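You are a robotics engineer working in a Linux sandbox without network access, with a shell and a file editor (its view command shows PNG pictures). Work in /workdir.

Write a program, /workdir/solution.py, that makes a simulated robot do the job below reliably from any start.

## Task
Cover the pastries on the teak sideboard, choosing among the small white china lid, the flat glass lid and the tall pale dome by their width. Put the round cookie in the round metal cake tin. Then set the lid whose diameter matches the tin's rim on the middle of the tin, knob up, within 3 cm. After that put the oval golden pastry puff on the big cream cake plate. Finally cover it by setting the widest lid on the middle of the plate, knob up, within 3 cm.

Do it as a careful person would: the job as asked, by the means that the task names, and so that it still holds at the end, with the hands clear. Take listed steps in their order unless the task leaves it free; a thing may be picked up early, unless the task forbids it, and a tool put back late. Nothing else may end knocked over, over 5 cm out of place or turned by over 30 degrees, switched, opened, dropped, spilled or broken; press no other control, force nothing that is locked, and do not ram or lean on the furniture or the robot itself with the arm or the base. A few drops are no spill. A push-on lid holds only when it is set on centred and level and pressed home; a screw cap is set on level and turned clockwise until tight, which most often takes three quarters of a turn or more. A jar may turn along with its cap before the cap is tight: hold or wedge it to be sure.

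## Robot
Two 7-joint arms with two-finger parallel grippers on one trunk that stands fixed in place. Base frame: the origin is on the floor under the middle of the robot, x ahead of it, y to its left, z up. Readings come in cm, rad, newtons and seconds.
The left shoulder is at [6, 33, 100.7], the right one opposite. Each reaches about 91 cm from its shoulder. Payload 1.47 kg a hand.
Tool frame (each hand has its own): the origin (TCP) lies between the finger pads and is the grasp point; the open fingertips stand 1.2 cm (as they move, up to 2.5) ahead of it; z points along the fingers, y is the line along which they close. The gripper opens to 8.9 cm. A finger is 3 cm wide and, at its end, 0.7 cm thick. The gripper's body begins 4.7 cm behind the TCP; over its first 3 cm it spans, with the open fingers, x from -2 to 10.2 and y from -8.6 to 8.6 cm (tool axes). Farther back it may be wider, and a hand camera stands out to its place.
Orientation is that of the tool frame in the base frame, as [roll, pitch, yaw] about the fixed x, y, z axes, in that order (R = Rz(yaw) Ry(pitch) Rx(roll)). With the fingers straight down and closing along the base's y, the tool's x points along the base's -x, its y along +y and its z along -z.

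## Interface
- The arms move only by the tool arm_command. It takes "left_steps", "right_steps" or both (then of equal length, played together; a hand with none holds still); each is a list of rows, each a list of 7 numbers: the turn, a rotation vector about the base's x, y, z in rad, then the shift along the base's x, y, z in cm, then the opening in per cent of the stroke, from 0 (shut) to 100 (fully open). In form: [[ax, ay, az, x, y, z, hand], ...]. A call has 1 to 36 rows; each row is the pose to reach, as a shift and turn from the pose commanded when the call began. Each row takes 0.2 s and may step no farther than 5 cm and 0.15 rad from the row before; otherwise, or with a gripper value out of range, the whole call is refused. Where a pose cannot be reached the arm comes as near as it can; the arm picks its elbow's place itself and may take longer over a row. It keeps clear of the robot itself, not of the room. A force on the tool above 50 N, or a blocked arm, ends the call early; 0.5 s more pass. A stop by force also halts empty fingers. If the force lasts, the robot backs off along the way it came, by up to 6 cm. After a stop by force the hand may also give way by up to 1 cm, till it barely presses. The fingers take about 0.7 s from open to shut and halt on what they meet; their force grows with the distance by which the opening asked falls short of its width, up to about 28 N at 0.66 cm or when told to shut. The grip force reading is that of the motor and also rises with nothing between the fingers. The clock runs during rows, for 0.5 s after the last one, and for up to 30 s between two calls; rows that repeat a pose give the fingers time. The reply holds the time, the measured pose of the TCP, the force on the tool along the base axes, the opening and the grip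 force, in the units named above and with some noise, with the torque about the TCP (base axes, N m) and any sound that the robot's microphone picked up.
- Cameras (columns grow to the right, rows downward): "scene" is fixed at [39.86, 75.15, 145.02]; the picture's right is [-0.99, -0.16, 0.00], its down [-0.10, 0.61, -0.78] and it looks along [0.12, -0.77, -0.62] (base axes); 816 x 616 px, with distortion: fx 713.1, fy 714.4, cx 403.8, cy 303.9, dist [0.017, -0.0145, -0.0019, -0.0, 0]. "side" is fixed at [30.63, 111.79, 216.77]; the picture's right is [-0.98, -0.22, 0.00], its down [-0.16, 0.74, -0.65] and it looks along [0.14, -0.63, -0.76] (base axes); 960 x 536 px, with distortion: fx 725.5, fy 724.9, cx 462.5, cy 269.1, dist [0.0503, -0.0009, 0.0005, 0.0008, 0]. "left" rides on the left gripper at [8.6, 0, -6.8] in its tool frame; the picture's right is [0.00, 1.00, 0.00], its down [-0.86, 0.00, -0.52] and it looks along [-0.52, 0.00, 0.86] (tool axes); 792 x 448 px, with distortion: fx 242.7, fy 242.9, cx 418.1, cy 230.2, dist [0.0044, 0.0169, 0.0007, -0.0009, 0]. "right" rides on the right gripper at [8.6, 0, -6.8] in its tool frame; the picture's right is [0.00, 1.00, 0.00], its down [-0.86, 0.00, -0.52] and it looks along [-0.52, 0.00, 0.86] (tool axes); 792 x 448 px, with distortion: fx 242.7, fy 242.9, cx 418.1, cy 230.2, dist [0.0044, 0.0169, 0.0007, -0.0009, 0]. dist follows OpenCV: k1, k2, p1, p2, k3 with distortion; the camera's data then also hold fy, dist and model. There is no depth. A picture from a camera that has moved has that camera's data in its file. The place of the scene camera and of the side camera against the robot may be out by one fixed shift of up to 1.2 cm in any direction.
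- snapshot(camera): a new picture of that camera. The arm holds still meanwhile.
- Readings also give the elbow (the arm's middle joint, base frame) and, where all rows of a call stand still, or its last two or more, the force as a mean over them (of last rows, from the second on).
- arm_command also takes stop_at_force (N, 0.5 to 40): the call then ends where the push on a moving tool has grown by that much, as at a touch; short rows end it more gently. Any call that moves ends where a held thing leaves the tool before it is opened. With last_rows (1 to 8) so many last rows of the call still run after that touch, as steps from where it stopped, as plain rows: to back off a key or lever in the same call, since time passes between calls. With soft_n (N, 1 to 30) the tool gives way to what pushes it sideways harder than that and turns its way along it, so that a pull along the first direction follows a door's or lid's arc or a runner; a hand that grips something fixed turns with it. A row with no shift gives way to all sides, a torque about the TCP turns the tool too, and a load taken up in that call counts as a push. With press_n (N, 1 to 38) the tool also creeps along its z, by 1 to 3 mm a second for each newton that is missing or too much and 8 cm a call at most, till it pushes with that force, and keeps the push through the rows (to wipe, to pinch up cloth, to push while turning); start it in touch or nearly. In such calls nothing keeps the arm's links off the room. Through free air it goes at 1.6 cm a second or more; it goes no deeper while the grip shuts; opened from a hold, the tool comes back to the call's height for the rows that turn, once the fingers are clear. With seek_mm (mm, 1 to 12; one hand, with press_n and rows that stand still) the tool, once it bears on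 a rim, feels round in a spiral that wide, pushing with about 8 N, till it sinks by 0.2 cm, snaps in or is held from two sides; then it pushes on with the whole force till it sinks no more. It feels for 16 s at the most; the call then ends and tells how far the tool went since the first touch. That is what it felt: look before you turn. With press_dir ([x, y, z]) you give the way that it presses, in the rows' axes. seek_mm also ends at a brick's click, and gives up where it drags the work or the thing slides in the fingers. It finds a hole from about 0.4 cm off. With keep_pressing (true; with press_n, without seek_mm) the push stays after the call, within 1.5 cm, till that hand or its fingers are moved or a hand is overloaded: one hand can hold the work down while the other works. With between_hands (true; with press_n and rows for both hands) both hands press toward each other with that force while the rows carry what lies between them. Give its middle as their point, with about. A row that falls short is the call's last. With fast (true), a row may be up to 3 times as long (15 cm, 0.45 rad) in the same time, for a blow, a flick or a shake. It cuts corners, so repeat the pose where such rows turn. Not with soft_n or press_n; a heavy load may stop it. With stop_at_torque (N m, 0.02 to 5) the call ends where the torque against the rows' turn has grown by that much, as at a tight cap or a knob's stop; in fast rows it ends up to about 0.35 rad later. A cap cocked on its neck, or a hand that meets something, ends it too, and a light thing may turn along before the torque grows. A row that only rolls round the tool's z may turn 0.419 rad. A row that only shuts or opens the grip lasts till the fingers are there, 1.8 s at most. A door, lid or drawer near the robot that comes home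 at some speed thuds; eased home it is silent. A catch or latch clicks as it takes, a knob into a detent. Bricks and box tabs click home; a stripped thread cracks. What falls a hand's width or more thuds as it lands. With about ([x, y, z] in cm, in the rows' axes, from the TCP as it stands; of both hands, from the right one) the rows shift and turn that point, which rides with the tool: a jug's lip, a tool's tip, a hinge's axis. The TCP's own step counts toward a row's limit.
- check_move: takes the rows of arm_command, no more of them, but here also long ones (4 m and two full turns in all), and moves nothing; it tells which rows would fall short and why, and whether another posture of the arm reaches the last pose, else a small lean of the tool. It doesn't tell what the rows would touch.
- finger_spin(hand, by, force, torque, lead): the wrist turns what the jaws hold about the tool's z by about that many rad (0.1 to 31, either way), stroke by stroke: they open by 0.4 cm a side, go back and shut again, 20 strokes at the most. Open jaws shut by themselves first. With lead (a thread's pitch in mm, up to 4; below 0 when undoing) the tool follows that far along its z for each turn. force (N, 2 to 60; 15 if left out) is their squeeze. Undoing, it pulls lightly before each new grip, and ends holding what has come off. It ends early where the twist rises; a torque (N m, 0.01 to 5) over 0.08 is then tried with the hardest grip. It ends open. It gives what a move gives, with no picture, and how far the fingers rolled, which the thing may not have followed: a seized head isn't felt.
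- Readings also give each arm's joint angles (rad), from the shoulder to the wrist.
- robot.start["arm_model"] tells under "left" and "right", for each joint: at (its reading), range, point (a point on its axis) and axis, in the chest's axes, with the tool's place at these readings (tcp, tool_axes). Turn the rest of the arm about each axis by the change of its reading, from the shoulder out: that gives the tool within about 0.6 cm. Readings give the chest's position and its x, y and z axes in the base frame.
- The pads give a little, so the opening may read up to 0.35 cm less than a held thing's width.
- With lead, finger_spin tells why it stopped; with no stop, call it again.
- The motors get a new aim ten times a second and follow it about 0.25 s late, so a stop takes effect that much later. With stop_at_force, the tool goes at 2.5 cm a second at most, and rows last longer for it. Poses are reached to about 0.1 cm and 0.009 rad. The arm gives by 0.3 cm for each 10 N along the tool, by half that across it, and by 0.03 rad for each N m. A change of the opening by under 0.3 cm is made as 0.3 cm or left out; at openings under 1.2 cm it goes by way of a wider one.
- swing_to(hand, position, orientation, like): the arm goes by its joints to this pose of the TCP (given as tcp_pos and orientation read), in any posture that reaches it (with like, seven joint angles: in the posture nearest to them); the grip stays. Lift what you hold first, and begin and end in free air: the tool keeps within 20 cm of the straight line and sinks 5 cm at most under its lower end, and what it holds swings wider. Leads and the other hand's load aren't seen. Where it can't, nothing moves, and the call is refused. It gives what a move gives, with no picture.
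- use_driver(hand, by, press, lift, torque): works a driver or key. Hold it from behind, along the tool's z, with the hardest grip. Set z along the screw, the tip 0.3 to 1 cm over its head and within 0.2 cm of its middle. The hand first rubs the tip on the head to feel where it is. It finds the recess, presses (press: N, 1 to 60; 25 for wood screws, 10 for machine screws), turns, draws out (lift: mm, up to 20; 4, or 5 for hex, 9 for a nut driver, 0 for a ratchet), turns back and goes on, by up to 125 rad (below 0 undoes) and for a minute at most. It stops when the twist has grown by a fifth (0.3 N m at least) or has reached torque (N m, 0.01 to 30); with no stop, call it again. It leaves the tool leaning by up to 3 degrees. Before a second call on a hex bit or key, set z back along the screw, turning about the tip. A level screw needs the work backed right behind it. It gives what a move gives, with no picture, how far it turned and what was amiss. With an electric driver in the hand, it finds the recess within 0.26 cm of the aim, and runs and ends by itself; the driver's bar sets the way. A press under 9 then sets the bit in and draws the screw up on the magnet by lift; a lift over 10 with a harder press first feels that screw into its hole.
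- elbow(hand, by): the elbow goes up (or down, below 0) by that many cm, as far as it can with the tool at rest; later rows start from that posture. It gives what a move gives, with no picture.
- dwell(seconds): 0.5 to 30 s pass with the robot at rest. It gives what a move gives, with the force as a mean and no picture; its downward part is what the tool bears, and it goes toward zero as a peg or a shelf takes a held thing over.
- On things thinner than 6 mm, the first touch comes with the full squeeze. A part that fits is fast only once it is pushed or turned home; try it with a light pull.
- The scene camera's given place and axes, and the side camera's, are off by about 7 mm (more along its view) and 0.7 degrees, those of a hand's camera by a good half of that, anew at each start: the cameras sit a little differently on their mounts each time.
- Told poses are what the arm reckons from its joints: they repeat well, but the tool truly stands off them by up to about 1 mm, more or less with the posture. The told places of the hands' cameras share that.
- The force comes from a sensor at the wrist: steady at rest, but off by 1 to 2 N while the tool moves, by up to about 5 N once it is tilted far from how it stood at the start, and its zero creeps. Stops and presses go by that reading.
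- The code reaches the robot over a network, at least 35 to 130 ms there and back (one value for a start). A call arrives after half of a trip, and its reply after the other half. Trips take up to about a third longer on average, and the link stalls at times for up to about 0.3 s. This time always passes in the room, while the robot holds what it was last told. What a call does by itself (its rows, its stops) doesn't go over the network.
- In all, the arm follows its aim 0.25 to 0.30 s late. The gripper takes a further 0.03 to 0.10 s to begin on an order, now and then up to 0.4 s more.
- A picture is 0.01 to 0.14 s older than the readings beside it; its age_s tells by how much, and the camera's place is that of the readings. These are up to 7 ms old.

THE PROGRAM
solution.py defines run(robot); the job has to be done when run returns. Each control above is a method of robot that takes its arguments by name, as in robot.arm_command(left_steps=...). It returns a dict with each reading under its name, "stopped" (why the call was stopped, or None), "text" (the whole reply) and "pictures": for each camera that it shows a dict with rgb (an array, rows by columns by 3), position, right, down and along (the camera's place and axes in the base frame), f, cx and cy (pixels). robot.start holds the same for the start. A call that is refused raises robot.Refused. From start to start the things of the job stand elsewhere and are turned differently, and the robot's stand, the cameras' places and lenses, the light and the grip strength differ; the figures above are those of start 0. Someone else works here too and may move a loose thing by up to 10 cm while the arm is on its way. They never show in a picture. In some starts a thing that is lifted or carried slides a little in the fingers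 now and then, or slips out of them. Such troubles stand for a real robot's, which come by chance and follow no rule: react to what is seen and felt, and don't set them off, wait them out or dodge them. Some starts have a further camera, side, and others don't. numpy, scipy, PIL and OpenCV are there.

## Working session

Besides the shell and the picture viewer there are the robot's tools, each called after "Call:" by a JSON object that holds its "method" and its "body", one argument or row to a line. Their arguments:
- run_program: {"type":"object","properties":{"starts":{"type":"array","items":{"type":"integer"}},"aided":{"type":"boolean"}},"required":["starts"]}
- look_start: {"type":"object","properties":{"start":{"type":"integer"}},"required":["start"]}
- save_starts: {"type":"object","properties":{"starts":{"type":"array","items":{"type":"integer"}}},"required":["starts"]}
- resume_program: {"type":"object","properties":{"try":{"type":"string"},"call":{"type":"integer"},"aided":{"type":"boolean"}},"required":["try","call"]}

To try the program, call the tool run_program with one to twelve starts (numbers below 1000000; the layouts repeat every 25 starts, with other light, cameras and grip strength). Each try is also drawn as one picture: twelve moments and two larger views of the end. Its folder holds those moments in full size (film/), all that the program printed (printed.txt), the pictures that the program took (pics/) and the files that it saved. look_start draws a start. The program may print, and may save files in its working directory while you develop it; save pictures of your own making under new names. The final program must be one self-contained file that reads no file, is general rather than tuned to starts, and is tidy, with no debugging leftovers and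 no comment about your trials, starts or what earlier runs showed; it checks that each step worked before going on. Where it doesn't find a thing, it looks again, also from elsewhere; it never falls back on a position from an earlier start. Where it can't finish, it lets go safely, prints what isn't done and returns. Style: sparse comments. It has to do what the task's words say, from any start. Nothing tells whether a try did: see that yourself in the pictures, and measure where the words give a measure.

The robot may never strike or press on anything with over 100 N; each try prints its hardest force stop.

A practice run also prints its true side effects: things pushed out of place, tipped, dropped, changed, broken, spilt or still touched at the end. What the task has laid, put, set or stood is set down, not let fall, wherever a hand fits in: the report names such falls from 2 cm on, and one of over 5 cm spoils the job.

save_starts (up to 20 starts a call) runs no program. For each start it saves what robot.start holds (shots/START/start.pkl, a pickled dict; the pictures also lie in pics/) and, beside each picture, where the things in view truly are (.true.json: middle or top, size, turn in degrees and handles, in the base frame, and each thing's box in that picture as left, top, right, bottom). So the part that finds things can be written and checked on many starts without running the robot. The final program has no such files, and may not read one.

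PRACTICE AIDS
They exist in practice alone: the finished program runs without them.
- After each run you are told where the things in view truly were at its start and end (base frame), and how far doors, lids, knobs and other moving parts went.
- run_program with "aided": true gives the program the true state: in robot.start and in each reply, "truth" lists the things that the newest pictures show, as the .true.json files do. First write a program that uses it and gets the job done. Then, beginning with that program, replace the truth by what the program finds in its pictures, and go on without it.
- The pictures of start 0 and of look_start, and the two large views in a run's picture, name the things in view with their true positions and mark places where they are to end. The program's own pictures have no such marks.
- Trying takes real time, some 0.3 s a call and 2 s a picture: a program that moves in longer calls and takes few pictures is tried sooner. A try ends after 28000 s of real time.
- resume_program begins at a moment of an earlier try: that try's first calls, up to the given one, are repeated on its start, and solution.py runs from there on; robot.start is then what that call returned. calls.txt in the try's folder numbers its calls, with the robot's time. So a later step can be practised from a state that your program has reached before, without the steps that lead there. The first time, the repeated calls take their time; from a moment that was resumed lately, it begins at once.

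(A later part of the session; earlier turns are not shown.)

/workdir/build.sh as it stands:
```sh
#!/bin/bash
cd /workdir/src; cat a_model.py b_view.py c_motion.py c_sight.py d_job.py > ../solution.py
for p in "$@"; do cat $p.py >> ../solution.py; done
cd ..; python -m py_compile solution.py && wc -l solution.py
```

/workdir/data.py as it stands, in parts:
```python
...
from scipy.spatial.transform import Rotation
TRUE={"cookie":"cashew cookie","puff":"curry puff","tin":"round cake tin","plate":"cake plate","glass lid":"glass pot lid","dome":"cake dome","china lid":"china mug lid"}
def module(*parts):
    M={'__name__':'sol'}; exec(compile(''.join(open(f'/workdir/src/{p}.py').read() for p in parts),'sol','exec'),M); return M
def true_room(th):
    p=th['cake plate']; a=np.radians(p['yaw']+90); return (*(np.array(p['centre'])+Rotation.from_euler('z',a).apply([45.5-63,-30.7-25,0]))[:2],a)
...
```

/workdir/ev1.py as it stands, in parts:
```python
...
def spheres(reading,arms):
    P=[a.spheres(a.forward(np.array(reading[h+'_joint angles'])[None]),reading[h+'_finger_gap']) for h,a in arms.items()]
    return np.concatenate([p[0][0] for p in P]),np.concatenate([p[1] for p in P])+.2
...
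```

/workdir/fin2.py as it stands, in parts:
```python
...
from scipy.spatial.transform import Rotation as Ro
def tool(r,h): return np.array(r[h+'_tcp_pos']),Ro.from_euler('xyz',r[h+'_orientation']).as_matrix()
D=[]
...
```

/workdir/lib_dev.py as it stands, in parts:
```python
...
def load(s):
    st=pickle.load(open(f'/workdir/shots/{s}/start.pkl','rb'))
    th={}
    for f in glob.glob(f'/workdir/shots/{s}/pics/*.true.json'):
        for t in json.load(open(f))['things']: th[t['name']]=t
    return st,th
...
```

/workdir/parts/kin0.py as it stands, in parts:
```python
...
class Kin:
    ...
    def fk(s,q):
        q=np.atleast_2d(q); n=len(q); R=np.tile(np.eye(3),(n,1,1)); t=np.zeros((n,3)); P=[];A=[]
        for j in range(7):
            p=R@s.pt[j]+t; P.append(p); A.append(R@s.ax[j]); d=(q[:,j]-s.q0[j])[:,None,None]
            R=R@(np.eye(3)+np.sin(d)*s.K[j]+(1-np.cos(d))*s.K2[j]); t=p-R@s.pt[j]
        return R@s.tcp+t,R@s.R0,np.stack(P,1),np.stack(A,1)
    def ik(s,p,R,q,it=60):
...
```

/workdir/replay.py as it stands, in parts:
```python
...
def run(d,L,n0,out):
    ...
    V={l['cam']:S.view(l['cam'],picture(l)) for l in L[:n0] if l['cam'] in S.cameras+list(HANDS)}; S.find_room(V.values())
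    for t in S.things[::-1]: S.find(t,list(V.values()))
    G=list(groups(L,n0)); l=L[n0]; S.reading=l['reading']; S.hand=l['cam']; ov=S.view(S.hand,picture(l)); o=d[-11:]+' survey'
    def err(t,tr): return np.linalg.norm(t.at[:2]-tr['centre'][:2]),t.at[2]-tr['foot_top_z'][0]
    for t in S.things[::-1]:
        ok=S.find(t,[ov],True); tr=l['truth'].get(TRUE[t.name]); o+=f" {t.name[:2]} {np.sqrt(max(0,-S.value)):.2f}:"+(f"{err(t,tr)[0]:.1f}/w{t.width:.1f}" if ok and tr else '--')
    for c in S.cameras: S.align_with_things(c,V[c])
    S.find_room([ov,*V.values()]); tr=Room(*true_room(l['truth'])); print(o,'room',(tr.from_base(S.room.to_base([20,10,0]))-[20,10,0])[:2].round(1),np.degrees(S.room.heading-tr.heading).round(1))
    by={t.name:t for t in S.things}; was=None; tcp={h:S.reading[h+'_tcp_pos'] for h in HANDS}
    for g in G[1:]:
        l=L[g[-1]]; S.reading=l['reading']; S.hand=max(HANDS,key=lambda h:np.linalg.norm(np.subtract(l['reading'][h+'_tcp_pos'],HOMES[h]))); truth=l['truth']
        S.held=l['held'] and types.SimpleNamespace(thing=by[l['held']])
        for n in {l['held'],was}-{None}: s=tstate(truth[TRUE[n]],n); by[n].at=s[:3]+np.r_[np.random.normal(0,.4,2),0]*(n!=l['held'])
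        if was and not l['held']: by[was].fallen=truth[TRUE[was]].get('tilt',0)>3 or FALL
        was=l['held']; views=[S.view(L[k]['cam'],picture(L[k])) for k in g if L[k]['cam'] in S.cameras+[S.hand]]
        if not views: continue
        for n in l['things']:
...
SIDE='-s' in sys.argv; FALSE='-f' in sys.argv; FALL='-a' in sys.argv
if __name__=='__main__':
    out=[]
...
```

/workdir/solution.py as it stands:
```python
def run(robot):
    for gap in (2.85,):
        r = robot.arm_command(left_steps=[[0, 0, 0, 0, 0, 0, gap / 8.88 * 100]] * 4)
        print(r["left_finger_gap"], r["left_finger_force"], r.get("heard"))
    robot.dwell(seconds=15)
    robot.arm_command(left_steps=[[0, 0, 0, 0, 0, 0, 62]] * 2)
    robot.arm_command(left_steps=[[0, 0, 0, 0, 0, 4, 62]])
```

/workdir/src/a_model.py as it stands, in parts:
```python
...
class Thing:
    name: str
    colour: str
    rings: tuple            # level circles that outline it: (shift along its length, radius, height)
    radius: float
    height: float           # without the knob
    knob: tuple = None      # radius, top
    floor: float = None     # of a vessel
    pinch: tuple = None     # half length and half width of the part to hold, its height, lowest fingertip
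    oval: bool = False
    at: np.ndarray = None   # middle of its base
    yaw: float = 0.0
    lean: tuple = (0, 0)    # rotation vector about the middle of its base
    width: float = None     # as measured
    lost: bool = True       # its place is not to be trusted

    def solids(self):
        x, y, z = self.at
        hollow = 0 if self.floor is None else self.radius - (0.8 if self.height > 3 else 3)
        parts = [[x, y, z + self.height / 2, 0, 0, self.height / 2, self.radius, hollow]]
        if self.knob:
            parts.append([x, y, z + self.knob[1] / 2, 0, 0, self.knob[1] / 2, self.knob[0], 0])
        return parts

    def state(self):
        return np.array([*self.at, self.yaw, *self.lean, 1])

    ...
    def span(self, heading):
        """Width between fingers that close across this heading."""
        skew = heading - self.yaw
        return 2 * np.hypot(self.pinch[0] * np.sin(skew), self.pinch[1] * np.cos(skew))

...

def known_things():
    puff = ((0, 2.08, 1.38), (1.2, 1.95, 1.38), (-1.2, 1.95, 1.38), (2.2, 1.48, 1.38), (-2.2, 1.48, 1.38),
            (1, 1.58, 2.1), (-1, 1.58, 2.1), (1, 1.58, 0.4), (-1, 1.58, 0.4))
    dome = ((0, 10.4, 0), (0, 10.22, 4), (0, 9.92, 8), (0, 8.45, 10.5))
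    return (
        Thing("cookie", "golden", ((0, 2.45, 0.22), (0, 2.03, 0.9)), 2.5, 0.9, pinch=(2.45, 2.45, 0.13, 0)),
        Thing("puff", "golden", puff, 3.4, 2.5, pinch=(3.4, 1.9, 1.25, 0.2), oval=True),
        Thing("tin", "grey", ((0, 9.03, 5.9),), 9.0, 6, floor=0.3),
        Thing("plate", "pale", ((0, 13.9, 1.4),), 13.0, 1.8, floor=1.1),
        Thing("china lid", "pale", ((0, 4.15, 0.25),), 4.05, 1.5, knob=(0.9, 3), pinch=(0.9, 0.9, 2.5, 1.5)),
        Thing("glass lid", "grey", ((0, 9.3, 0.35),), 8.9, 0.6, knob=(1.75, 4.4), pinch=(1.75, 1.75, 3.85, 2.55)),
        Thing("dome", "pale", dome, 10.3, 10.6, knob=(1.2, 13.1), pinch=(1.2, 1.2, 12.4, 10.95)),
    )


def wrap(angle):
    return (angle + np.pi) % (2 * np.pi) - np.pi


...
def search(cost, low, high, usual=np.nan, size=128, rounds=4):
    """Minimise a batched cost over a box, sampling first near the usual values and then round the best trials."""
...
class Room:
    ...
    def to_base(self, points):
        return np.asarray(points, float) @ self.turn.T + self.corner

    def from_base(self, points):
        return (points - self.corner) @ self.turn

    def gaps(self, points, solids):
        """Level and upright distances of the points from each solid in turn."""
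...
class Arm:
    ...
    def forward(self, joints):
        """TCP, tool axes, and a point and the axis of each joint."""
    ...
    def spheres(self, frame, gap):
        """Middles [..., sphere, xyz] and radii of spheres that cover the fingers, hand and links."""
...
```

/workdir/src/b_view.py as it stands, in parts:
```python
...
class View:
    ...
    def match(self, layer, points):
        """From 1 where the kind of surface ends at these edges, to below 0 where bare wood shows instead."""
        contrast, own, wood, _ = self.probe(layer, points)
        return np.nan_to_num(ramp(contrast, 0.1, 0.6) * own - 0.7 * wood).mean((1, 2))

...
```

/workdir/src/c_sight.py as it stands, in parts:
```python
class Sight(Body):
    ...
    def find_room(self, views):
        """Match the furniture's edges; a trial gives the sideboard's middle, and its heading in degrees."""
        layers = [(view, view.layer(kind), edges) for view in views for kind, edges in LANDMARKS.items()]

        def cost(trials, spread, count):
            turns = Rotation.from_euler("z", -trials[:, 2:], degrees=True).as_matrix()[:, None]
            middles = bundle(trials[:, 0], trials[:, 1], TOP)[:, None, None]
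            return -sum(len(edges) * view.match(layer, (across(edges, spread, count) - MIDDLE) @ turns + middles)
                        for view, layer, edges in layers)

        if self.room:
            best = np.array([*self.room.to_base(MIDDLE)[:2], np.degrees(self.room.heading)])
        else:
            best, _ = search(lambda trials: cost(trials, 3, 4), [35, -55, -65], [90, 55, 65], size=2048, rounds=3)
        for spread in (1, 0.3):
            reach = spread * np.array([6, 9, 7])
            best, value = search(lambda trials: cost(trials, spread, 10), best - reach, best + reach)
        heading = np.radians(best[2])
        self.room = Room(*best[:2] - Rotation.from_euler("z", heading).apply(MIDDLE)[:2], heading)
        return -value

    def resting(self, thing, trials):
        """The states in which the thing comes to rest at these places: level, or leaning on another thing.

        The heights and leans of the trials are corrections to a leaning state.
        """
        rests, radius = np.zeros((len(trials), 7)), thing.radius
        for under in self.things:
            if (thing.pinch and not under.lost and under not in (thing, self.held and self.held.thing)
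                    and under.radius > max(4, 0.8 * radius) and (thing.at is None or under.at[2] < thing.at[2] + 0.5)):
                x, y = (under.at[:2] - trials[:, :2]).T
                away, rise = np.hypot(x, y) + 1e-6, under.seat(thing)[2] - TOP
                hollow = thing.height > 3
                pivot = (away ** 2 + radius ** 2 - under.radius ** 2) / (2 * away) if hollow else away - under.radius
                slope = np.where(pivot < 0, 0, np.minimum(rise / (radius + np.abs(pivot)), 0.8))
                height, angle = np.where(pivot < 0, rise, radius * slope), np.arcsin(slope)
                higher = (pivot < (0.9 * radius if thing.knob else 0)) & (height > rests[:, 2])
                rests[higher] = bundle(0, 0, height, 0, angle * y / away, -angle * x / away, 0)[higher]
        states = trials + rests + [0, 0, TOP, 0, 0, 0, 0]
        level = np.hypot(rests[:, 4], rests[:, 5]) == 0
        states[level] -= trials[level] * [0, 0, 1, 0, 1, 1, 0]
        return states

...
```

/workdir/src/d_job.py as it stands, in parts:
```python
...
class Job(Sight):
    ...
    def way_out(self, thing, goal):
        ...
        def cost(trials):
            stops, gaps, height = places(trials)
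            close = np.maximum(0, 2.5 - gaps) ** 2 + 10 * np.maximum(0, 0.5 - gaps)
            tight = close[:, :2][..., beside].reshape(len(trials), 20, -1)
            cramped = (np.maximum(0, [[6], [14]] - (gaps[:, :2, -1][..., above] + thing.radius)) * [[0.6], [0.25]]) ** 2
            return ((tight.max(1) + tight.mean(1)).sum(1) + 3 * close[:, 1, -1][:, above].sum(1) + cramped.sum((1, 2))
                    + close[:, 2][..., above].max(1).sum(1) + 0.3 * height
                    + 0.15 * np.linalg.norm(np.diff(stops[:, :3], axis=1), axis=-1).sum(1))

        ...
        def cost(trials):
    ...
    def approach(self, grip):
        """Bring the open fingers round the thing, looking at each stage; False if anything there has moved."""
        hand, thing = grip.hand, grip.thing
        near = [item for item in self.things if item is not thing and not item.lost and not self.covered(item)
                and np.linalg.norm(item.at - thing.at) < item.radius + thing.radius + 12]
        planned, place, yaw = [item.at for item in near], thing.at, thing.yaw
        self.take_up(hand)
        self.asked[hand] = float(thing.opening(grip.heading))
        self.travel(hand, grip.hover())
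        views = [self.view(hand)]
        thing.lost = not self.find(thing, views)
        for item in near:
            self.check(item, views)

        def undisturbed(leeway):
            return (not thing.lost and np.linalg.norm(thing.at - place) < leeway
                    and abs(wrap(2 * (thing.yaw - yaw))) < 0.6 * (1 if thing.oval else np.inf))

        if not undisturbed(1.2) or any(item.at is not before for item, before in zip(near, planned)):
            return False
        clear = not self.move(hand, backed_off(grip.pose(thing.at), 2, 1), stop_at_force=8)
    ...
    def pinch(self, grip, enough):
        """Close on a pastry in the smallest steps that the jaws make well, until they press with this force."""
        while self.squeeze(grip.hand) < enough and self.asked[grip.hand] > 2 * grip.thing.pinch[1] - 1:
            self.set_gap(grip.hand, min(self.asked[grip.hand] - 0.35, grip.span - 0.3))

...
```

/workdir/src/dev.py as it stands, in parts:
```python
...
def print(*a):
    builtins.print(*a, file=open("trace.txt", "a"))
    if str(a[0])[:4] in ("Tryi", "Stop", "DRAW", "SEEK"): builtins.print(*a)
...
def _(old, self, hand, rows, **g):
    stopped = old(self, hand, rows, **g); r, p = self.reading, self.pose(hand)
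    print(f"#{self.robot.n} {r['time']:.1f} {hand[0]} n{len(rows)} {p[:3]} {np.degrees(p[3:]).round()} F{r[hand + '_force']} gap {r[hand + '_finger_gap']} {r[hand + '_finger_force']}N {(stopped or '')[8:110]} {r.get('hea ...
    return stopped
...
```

```bash
cd /workdir; cat > fake.py <<'EOF'
"""Kinematic stand-in for the simulator: fake.py [-m SEED] [-q] starts..."""
import sys,time,copy,os,io,contextlib,re,numpy as np
from lib_dev import load
from data import module,true_room,TRUE,base
from scipy.spatial.transform import Rotation as Rot
K={}; exec(open('/workdir/parts/kin0.py').read(),K)
class Fake:
    class Refused(Exception): pass
    def __init__(s,n,M):
        s.M=M; st,th=load(n); s.start=dict(st); s.room=M['Room'](*true_room(th)); s.true={}
        S=dict(zip(TRUE,[None,None,(59,0),(63,25),(79,1),(72.7,-19),(52,42)]))
        for t in M['known_things']():
            if S[t.name]: t.at=s.room.to_base([S[t.name][0]-45.5,S[t.name][1]+30.7,83])
            else: t.at=np.r_[th[TRUE[t.name]]['centre'][:2],83]; t.yaw=np.radians(th[TRUE[t.name]]['yaw'])
            s.true[t.name]=t
        s.k={h:K['Kin'](st,h) for h in('left','right')}; s.q={h:np.array(st[h+'_joint angles']) for h in s.k}; s.g={h:8.88 for h in s.k}; s.held={h:None for h in s.k}; s.t=0
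        s.arms={h:M['Arm'](st,h) for h in s.k}; s.worst={}; s.job=None
    def low(s,k,v,*tag):
        if v<s.worst.get(k,(99,))[0]: s.worst[k]=(round(float(v),1),*tag)
    def read(s,stop=None):
        r={'time':s.t,'stopped':stop}
        for h in s.k:
            p,R,_,_=s.k[h].fk(s.q[h]); r[h+'_tcp_pos']=p[0].tolist(); r[h+'_orientation']=Rot.from_matrix(R[0]).as_euler('xyz').tolist(); r[h+'_joint angles']=s.q[h].tolist(); r[h+'_finger_gap']=round(s.g[h],2); r[h+'_finger_force']=8*bool(s.held[h])
        return r
    def arm_command(s,left_steps=None,right_steps=None,stop_at_force=None,press_n=None,press_dir=None):
        h='left' if left_steps else 'right'; rows=np.array(left_steps or right_steps); k=s.k[h]; p0,R0=[a[0] for a in k.fk(s.q[h])[:2]]; M=s.M; stop=None
        assert len(rows)<=36; prev=np.zeros(7); j=s.job
        for row in rows:
            assert np.linalg.norm(row[3:6]-prev[3:6])<=5 and (Rot.from_rotvec(row[:3])*Rot.from_rotvec(prev[:3]).inv()).magnitude()<=.15,(row,prev)
            if press_n: s.drag.at=s.drag.at+(row-prev)[3:6]*[1,1,0]
            s.t+=max(.2,np.linalg.norm(row[3:6]-prev[3:6])/2.5 if stop_at_force else 0); prev=row
            s.q[h]=k.ik(p0+row[3:6],Rot.from_rotvec(row[:3]).as_matrix()@R0,s.q[h],6)[0][0]; p,R=[a[0] for a in k.fk(s.q[h])[:2]]
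            g=row[6]/100*8.88; tip=p+R[:,2]*M['fingertip'](s.g[h]); hd=np.arctan2(R[1,0],R[0,0])
            if s.held[h] and g>s.g[h]+.01: s.held[h]=None
            if not s.held[h]:
                if g<s.g[h]-.2:
                    for t in s.true.values():
                        if t.pinch and np.linalg.norm(t.at+[0,0,t.pinch[2]]-p)<3 and g<t.span(hd): s.held[h]=(t,R.T@(t.at+[0,0,t.pinch[2]]-p),t.yaw-hd); g=t.span(hd)
                s.g[h]=g
            else:
                t,o,y=s.held[h]; t.at=p+R@o-[0,0,t.pinch[2]]; t.yaw=hd+y; s.low('brink',s.room.from_base(t.at)[0],t.name)
                if stop_at_force and t.at[2]<{'cookie':83.3,'glass lid':89}.get(t.name,84.1): stop='touch'
            if stop_at_force and tip[2]-1.5*abs(R[2,0])<83: stop='touch'
            if stop_at_force and s.g[h]<.1:
                for t in s.true.values():
                    if np.linalg.norm((t.at-tip)[:2])<t.radius+1 and tip[2]-1.5*abs(R[2,0])<t.at[2]+t.height: stop='touch'; s.drag=t
            mid,rad=s.arms[h].spheres(s.arms[h].forward(s.q[h][None]),s.g[h]); cl=[(M['outside'](*gp)-rad).min() for gp in s.room.gaps(mid,s.room.furniture)]
            s.low('furn',min(cl),int(np.argmin(cl)))
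            for t in s.true.values():
                if t is not s.true.get(getattr(s,'target',None)): s.low('thing',min((M['outside'](*gp)-rad).min() for gp in s.room.gaps(mid,np.array(t.solids()))),t.name)
            o=M['other'](h); m2,r2=s.arms[o].spheres(s.arms[o].forward(s.q[o][None]),s.g[o]); s.low('arm',(np.linalg.norm(mid[0][:,None]-m2[0],axis=2)-rad[:,None]-r2).min())
            if stop: break
        s.t+=.6; return s.read(stop)
    def shove(s,name,rng):
        t=s.true[name]
        for _ in range(200):
            a=rng.uniform(0,7); d=rng.uniform(5,10)*np.array([np.cos(a),np.sin(a),0]); ok=True
            for f in np.linspace(.2,1,5):
                q=t.at+f*d; u,v,_=s.room.from_base(q)
                ok&=1.5+t.radius*.7<u<(46 if t.height<3 else 38.5)-t.radius and v>t.radius and all(np.linalg.norm((q-o.at)[:2])>t.radius+o.radius+.3 for o in s.true.values() if o is not t)
            if ok: t.at=t.at+d; t.yaw+=rng.uniform(-.3,.3); return f"shove {name} to {s.room.from_base(t.at)[:2].round(1)}"
if __name__=='__main__':
    A=sys.argv[1:]; seed=int(A.pop(A.index('-m')+1)) if '-m' in A else None
    for n in [int(a) for a in A if a[0]!='-']:
        M=module('a_model','b_view','c_motion','c_sight','d_job'); M['time']=time; exec(open('/workdir/src/aided_tail.py').read(),M); r=Fake(n,M); J=M['Job']; rng=np.random.default_rng([n,seed or 0]); shoved=set()
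        J.view=lambda *a:None; J.fit=lambda self,t,*a:(r.true[t.name].state(),1,1 if t.at is not None and np.linalg.norm(t.at-r.true[t.name].at)<.5 else 0)
        J.find_room=lambda self,v:setattr(self,'room',r.room); J.align_with_things=lambda *a:None
        ap=J.approach
        def approach(self,g):
            if seed is not None and g.thing.name not in shoved: shoved.add(g.thing.name); print('PLAN',r.shove(g.thing.name,rng))
            return ap(self,g)
        J.approach=approach; br=J.try_once
        def once(self,t,*a): r.target=t.name; return br(self,t,*a)
        J.try_once=once; do=J.draw_out
        def draw(self,t): print('PLAN DRAW'); return do(self,t)
        J.draw_out=draw
        j=J(r); r.job=j; t0=time.process_time(); o=io.StringIO()
        try:
            with contextlib.redirect_stdout(o): j.do()
        except M["Stuck"] as e: o.write(f'STUCK {e}\n')
        L=[re.sub(r' cpu .*|aside \[.*?\] |PLAN ','',l) for l in o.getvalue().splitlines()]
        print(f'== {n} t={r.t:.0f} cpu={time.process_time()-t0:.0f}',*(f"{k}{v}" for k,v in r.worst.items()))
        if '-q' in A:
            best={}
            for l in L:
                m=re.match(r'(.*) (left|right) cost ([\d.]+)',l)
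                if m: best[m[1]]=min(best.get(m[1],1e9),float(m[3]))
                elif l.startswith('shove'): best.pop(l[6:l.index(' to')],0)
                elif l[:4] in('DRAW','STUC','Tryi'): best[l[:60]+str(len(best))]=0
            print('     ',*(f"{k} {v:.0f} |" for k,v in best.items()))
        else: print('\n'.join(L))
EOF
cat > fq.sh <<'EOF'
#!/bin/bash
export OMP_NUM_THREADS=1 OPENBLAS_NUM_THREADS=1
cd /workdir; python fake.py -q "$@" $(seq 0 12) > /tmp/f1.txt 2>&1 & python fake.py -q "$@" $(seq 13 24) > /tmp/f2.txt 2>&1; wait; cat /tmp/f1.txt /tmp/f2.txt | paste - - | sed 's/  */ /g; s/\t//; s/glass lid/gl/g; s/cookie/ck/g; s/[(),'"'"']/ /g; s/  */ /g'
EOF
time ./fq.sh
```

```text
== 0 t=106 cpu=5 furn 1.5 0 thing 1.1 tin arm 14.1 brink -1.4 puff ck 10 | gl 11 | puff 14 | dome 2 |
== 1 t=114 cpu=5 furn 0.8 2 thing 0.7 tin arm 9.4 brink -0.3 puff ck 25 | gl 13 | puff 15 | dome 0 |
== 2 t=110 cpu=6 furn 1.3 0 thing 1.0 gl arm 13.1 brink -1.2 puff ck 16 | gl 11 | puff 23 | dome 3 |
== 3 t=108 cpu=5 furn 1.5 0 thing 1.1 tin arm 12.7 brink -1.6 puff ck 10 | gl 10 | puff 23 | dome 3 |
== 4 t=112 cpu=5 furn -0.4 2 thing 1.0 tin arm 13.6 brink 10.0 ck ck 15 | gl 12 | puff 9 | dome 0 |
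== 5 t=106 cpu=5 furn 1.5 0 thing 1.1 tin arm 16.9 brink 8.5 ck ck 11 | gl 11 | puff 24 | dome 0 |
== 6 t=113 cpu=5 furn 1.5 0 thing 0.8 gl arm 13.7 brink -1.2 puff ck 17 | gl 12 | puff 23 | dome 3 |
== 7 t=110 cpu=5 furn 1.1 3 thing 0.8 gl arm 11.7 brink -1.0 puff ck 11 | gl 11 | puff 20 | dome 2 |
== 8 t=109 cpu=7 furn 1.5 0 thing 1.0 gl arm 10.9 brink -1.7 puff ck 10 | gl 10 | puff 23 | dome 2 |
== 9 t=109 cpu=5 furn 0.0 3 thing 1.1 tin arm 7.0 brink 3.5 ck ck 12 | gl 10 | puff 17 | dome 0 |
== 10 t=108 cpu=12 furn -0.2 2 thing 0.5 tin arm 24.1 brink -1.2 puff ck 67 | gl 30 | puff 72 | dome 2 |
== 11 t=111 cpu=6 furn 0.6 0 thing 0.6 tin arm 17.4 brink -0.5 puff ck 30 | gl 14 | puff 25 | dome 0 |
== 12 t=113 cpu=7 furn 1.3 0 thing 0.1 tin arm 12.3 brink -1.0 puff ck 43 | gl 13 | puff 11 | dome 0 |
== 13 t=106 cpu=5 furn 1.5 0 thing 1.1 tin arm 12.0 brink -1.5 puff ck 18 | gl 11 | puff 16 | dome 0 |
== 14 t=112 cpu=5 furn -0.1 2 thing 1.1 tin arm 12.9 brink -0.8 puff ck 10 | gl 11 | puff 12 | dome 3 |
== 15 t=108 cpu=5 furn 1.4 0 thing 0.7 gl arm 14.4 brink -1.0 puff ck 36 | gl 11 | puff 19 | dome 3 |
== 16 t=110 cpu=5 furn 1.4 0 thing 0.7 tin arm 11.9 brink -1.3 puff ck 24 | gl 12 | puff 17 | dome 2 |
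== 17 t=109 cpu=5 furn 1.4 0 thing 1.1 tin arm 11.2 brink -1.4 puff ck 10 | gl 10 | puff 20 | dome 3 |
== 18 t=108 cpu=5 furn 1.4 0 thing 1.1 tin arm 14.9 brink 7.2 ck ck 10 | gl 11 | puff 20 | dome 2 |
== 19 t=112 cpu=8 furn 0.2 0 thing 0.4 tin arm 18.9 brink -1.1 puff ck 41 | gl 35 | puff 22 | dome 11 |
== 20 t=112 cpu=5 furn 1.4 0 thing 0.7 tin arm 9.3 brink -0.7 puff ck 22 | gl 12 | puff 21 | dome 1 |
== 21 t=111 cpu=6 furn 0.8 1 thing 0.7 dome arm 8.0 brink 10.3 puff ck 29 | gl 12 | puff 26 | dome 0 |
== 22 t=106 cpu=7 furn 0.5 1 thing 1.1 dome arm 13.5 brink 4.6 ck ck 9 | gl 10 | puff 40 | dome 0 |
== 23 t=107 cpu=7 furn -0.6 2 thing 0.8 dome arm 16.4 brink -0.2 puff ck 10 | gl 10 | puff 43 | dome 2 |
== 24 t=108 cpu=4 furn 1.6 0 thing 0.8 tin arm 12.6 brink -0.4 puff ck 21 | gl 12 | puff 9 | dome 0 |
real	1m22.860s
user	2m27.719s
sys	0m1.288s
```

```bash
cd /workdir; python - <<'EOF'
import re
p='src/d_job.py'; s=open(p).read()
s=s.replace("""            return ((tight.max(1) + tight.mean(1)).sum(1) + 3 * close[:, 1, -1][:, above].sum(1) + cramped.sum((1, 2))
                    + close[:, 2][..., above].max(1).sum(1) + 0.3 * height
""","""            brink = np.maximum(0, thing.radius + 5 - self.room.from_base(stops[:, 1:3])[..., 0]) ** 2
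            return ((tight.max(1) + tight.mean(1)).sum(1) + 3 * close[:, 1, -1][:, above].sum(1) + cramped.sum((1, 2))
                    + close[:, 2][..., above].max(1).sum(1) + 0.3 * height + 0.5 * brink.sum(1)
""")
s=s.replace("""        planned, place, yaw = [item.at for item in near], thing.at, thing.yaw
""","""        planned, place, yaw = [item.at for item in near], thing.at, thing.yaw
""")
s=s.replace("""            return (not thing.lost and np.linalg.norm(thing.at - place) < leeway
                    and abs(wrap(2 * (thing.yaw - yaw))) < 0.6 * (1 if thing.oval else np.inf))

        if not undisturbed(1.2) or any(item.at is not before for item, before in zip(near, planned)):
""","""            turned = thing.oval and abs(wrap(2 * (thing.yaw - yaw))) > 0.6
            return not thing.lost and not turned and np.linalg.norm(thing.at - place) < leeway

        if not undisturbed(1.2) or any(np.linalg.norm(item.at - before) > 1 for item, before in zip(near, planned)):
""")
open(p,'w').write(s)
p='src/c_sight.py'; s=open(p).read()
s=s.replace("""            best, value = search(lambda trials: cost(trials, spread, 10), best - reach, best + reach)""","""            best, _ = search(lambda trials: cost(trials, spread, 10), best - reach, best + reach)""")
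s=s.replace("""        return -value

    def resting""","""
    def resting""")
open(p,'w').write(s)
EOF
./fq.sh
```

```text
== 0 t=109 cpu=5 furn 1.5 0 thing 1.1 tin arm 14.1 brink 4.8 puff ck 10 | gl 11 | puff 18 | dome 1 |
== 1 t=117 cpu=5 furn 0.8 2 thing 0.7 tin arm 9.4 brink 4.3 puff ck 25 | gl 13 | puff 9 | dome 0 |
== 2 t=107 cpu=5 furn 1.3 0 thing 1.1 tin arm 13.5 brink 7.4 puff ck 16 | gl 11 | puff 24 | dome 1 |
== 3 t=106 cpu=5 furn 1.5 0 thing 1.1 tin arm 12.7 brink 4.2 puff ck 10 | gl 11 | puff 21 | dome 0 |
== 4 t=112 cpu=5 furn -0.4 2 thing 1.0 tin arm 13.6 brink 10.0 ck ck 15 | gl 12 | puff 9 | dome 1 |
== 5 t=106 cpu=5 furn 1.5 0 thing 1.1 tin arm 16.9 brink 8.5 ck ck 11 | gl 11 | puff 24 | dome 0 |
== 6 t=112 cpu=5 furn 1.5 0 thing 0.9 tin arm 13.8 brink 5.1 puff ck 17 | gl 12 | puff 11 | dome 0 |
== 7 t=109 cpu=5 furn 1.1 3 thing 1.1 tin arm 9.0 brink 4.7 ck ck 11 | gl 11 | puff 21 | dome 2 |
== 8 t=113 cpu=6 furn 1.5 0 thing 1.1 tin arm 11.5 brink 4.7 puff ck 10 | gl 10 | puff 25 | dome 3 |
== 9 t=107 cpu=5 furn 0.0 3 thing 0.9 dome arm 7.1 brink 3.5 ck ck 13 | gl 10 | puff 16 | dome 0 |
== 10 t=111 cpu=11 furn -0.7 2 thing 0.9 dome arm 24.1 brink 5.5 ck ck 62 | gl 36 | puff 50 | dome 2 |
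== 11 t=113 cpu=6 furn 0.6 0 thing 0.6 tin arm 17.4 brink 9.1 puff ck 30 | gl 14 | puff 22 | dome 0 |
== 12 t=115 cpu=7 furn 1.3 0 thing 0.1 tin arm 12.3 brink 3.8 puff ck 43 | gl 13 | puff 9 | dome 1 |
== 13 t=108 cpu=6 furn 1.5 0 thing 1.1 tin arm 12.1 brink 6.1 puff ck 18 | gl 11 | puff 14 | dome 0 |
== 14 t=111 cpu=6 furn -0.1 2 thing 1.1 tin arm 12.9 brink 4.1 ck ck 11 | gl 11 | puff 20 | dome 0 |
== 15 t=106 cpu=5 furn 1.4 0 thing 1.0 dome arm 11.0 brink 5.0 puff ck 36 | gl 11 | puff 12 | dome 2 |
== 16 t=112 cpu=5 furn 1.4 0 thing 0.7 tin arm 11.9 brink 5.5 puff ck 24 | gl 12 | puff 14 | dome 2 |
== 17 t=108 cpu=4 furn 1.5 0 thing 1.1 tin arm 12.1 brink 4.2 puff ck 10 | gl 11 | puff 22 | dome 0 |
== 18 t=107 cpu=4 furn 1.5 0 thing 1.1 tin arm 14.5 brink 7.2 ck ck 10 | gl 11 | puff 21 | dome 2 |
== 19 t=113 cpu=7 furn 0.2 0 thing 0.4 tin arm 21.2 brink 8.5 puff ck 41 | gl 35 | puff 19 | dome 11 |
== 20 t=114 cpu=5 furn 1.4 0 thing 0.7 tin arm 9.3 brink 6.4 puff ck 22 | gl 12 | puff 16 | dome 1 |
== 21 t=111 cpu=6 furn 0.8 1 thing 0.7 dome arm 8.0 brink 10.0 puff ck 29 | gl 12 | puff 26 | dome 0 |
== 22 t=107 cpu=6 furn 0.0 1 thing 1.1 tin arm 13.7 brink 4.6 ck ck 10 | gl 10 | puff 52 | dome 1 |
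== 23 t=108 cpu=6 furn -0.6 2 thing 0.7 dome arm 16.4 brink 3.9 ck ck 10 | gl 10 | puff 32 | dome 0 |
== 24 t=109 cpu=5 furn 1.6 0 thing 0.8 tin arm 12.6 brink 8.1 puff ck 21 | gl 12 | puff 7 | dome 0 |
```

```bash
cd /workdir; ./fq.sh -m 1 | sed 's/cpu=[0-9]* //; s/ arm [0-9.]*//; s/ brink [0-9.]* [a-z]*//'
```

```text
== 0 t=123 furn 2.5 2 thing 0.7 tin ck 24 | gl 2 | puff 18 | dome 0 |
== 1 t=119 furn 0.8 1 thing 1.1 tin ck 10 | gl 2 | puff 32 | dome 0 |
== 2 t=120 furn 1.5 0 thing -0.0 dome ck 80 | gl 6 | puff 16 | dome 0 |
== 3 t=118 furn 1.6 1 thing 1.1 tin ck 21 | gl 2 | puff 23 | dome 0 |
== 4 t=118 furn -0.4 2 thing 0.8 dome ck 14 | gl 11 | puff 31 | dome 0 |
== 5 t=111 furn 1.3 0 thing 1.1 tin ck 9 | gl 6 | puff 20 | dome 0 |
== 6 t=114 furn 1.7 0 thing -0.0 dome ck 32 | gl 4 | puff 6 | dome 0 |
== 7 t=115 furn 0.9 1 thing 0.8 dome ck 10 | gl 5 | puff 32 | dome 0 |
== 8 t=113 furn 0.1 1 thing -0.3 dome ck 57 | gl 6 | puff 85 | dome 0 |
== 9 t=118 furn 0.0 3 thing 1.0 tin ck 19 | gl 5 | puff 35 | dome 0 |
== 10 t=115 furn 0.8 0 thing 1.0 tin ck 49 | gl 12 | puff 37 | dome 1 |
== 11 t=116 furn -0.0 0 thing 1.1 tin ck 11 | gl 15 | puff 7 | dome 0 |
== 12 t=132 furn 1.7 1 thing 0.5 tin ck 80 | gl 2 | DRAW2 0 | puff 17 | dome 0 |
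== 13 t=113 furn 1.4 0 thing 1.1 tin ck 10 | gl 6 | puff 10 | dome 0 |
== 14 t=127 furn -0.1 2 thing 0.5 tin ck 33 | gl 1 | puff 30 | dome 0 |
== 15 t=112 furn -0.7 0 thing 1.1 tin ck 11 | gl 101 | puff 21 | dome 0 |
== 16 t=113 furn 1.6 0 thing 1.1 tin ck 10 | gl 4 | puff 15 | dome 0 |
== 17 t=119 furn 0.4 1 thing 0.9 dome ck 24 | gl 2 | puff 40 | dome 0 |
== 18 t=128 furn 2.6 0 thing 0.1 tin ck 42 | gl 2 | DRAW2 0 | puff 21 | dome 0 |
== 19 t=129 furn 2.9 0 thing 0.1 dome ck 83 | gl 2 | DRAW2 0 | puff 6 | dome 4 |
== 20 t=115 furn 0.2 1 thing 1.1 tin ck 10 | gl 4 | puff 38 | dome 0 |
== 21 t=114 furn 1.3 2 thing 1.1 tin ck 10 | gl 6 | puff 13 | dome 0 |
== 22 t=113 furn 1.1 0 thing 1.1 tin ck 10 | gl 8 | puff 10 | dome 0 |
== 23 t=124 furn -0.6 2 thing 0.7 tin ck 14 | gl 2 | DRAW2 0 | puff 35 | dome 0 |
== 24 t=116 furn 2.8 0 thing 1.1 tin ck 10 | gl 1 | puff 18 | dome 0 |
```

```bash
cd /workdir; ./build.sh dev aided_tail
```

```text
1163 solution.py
```

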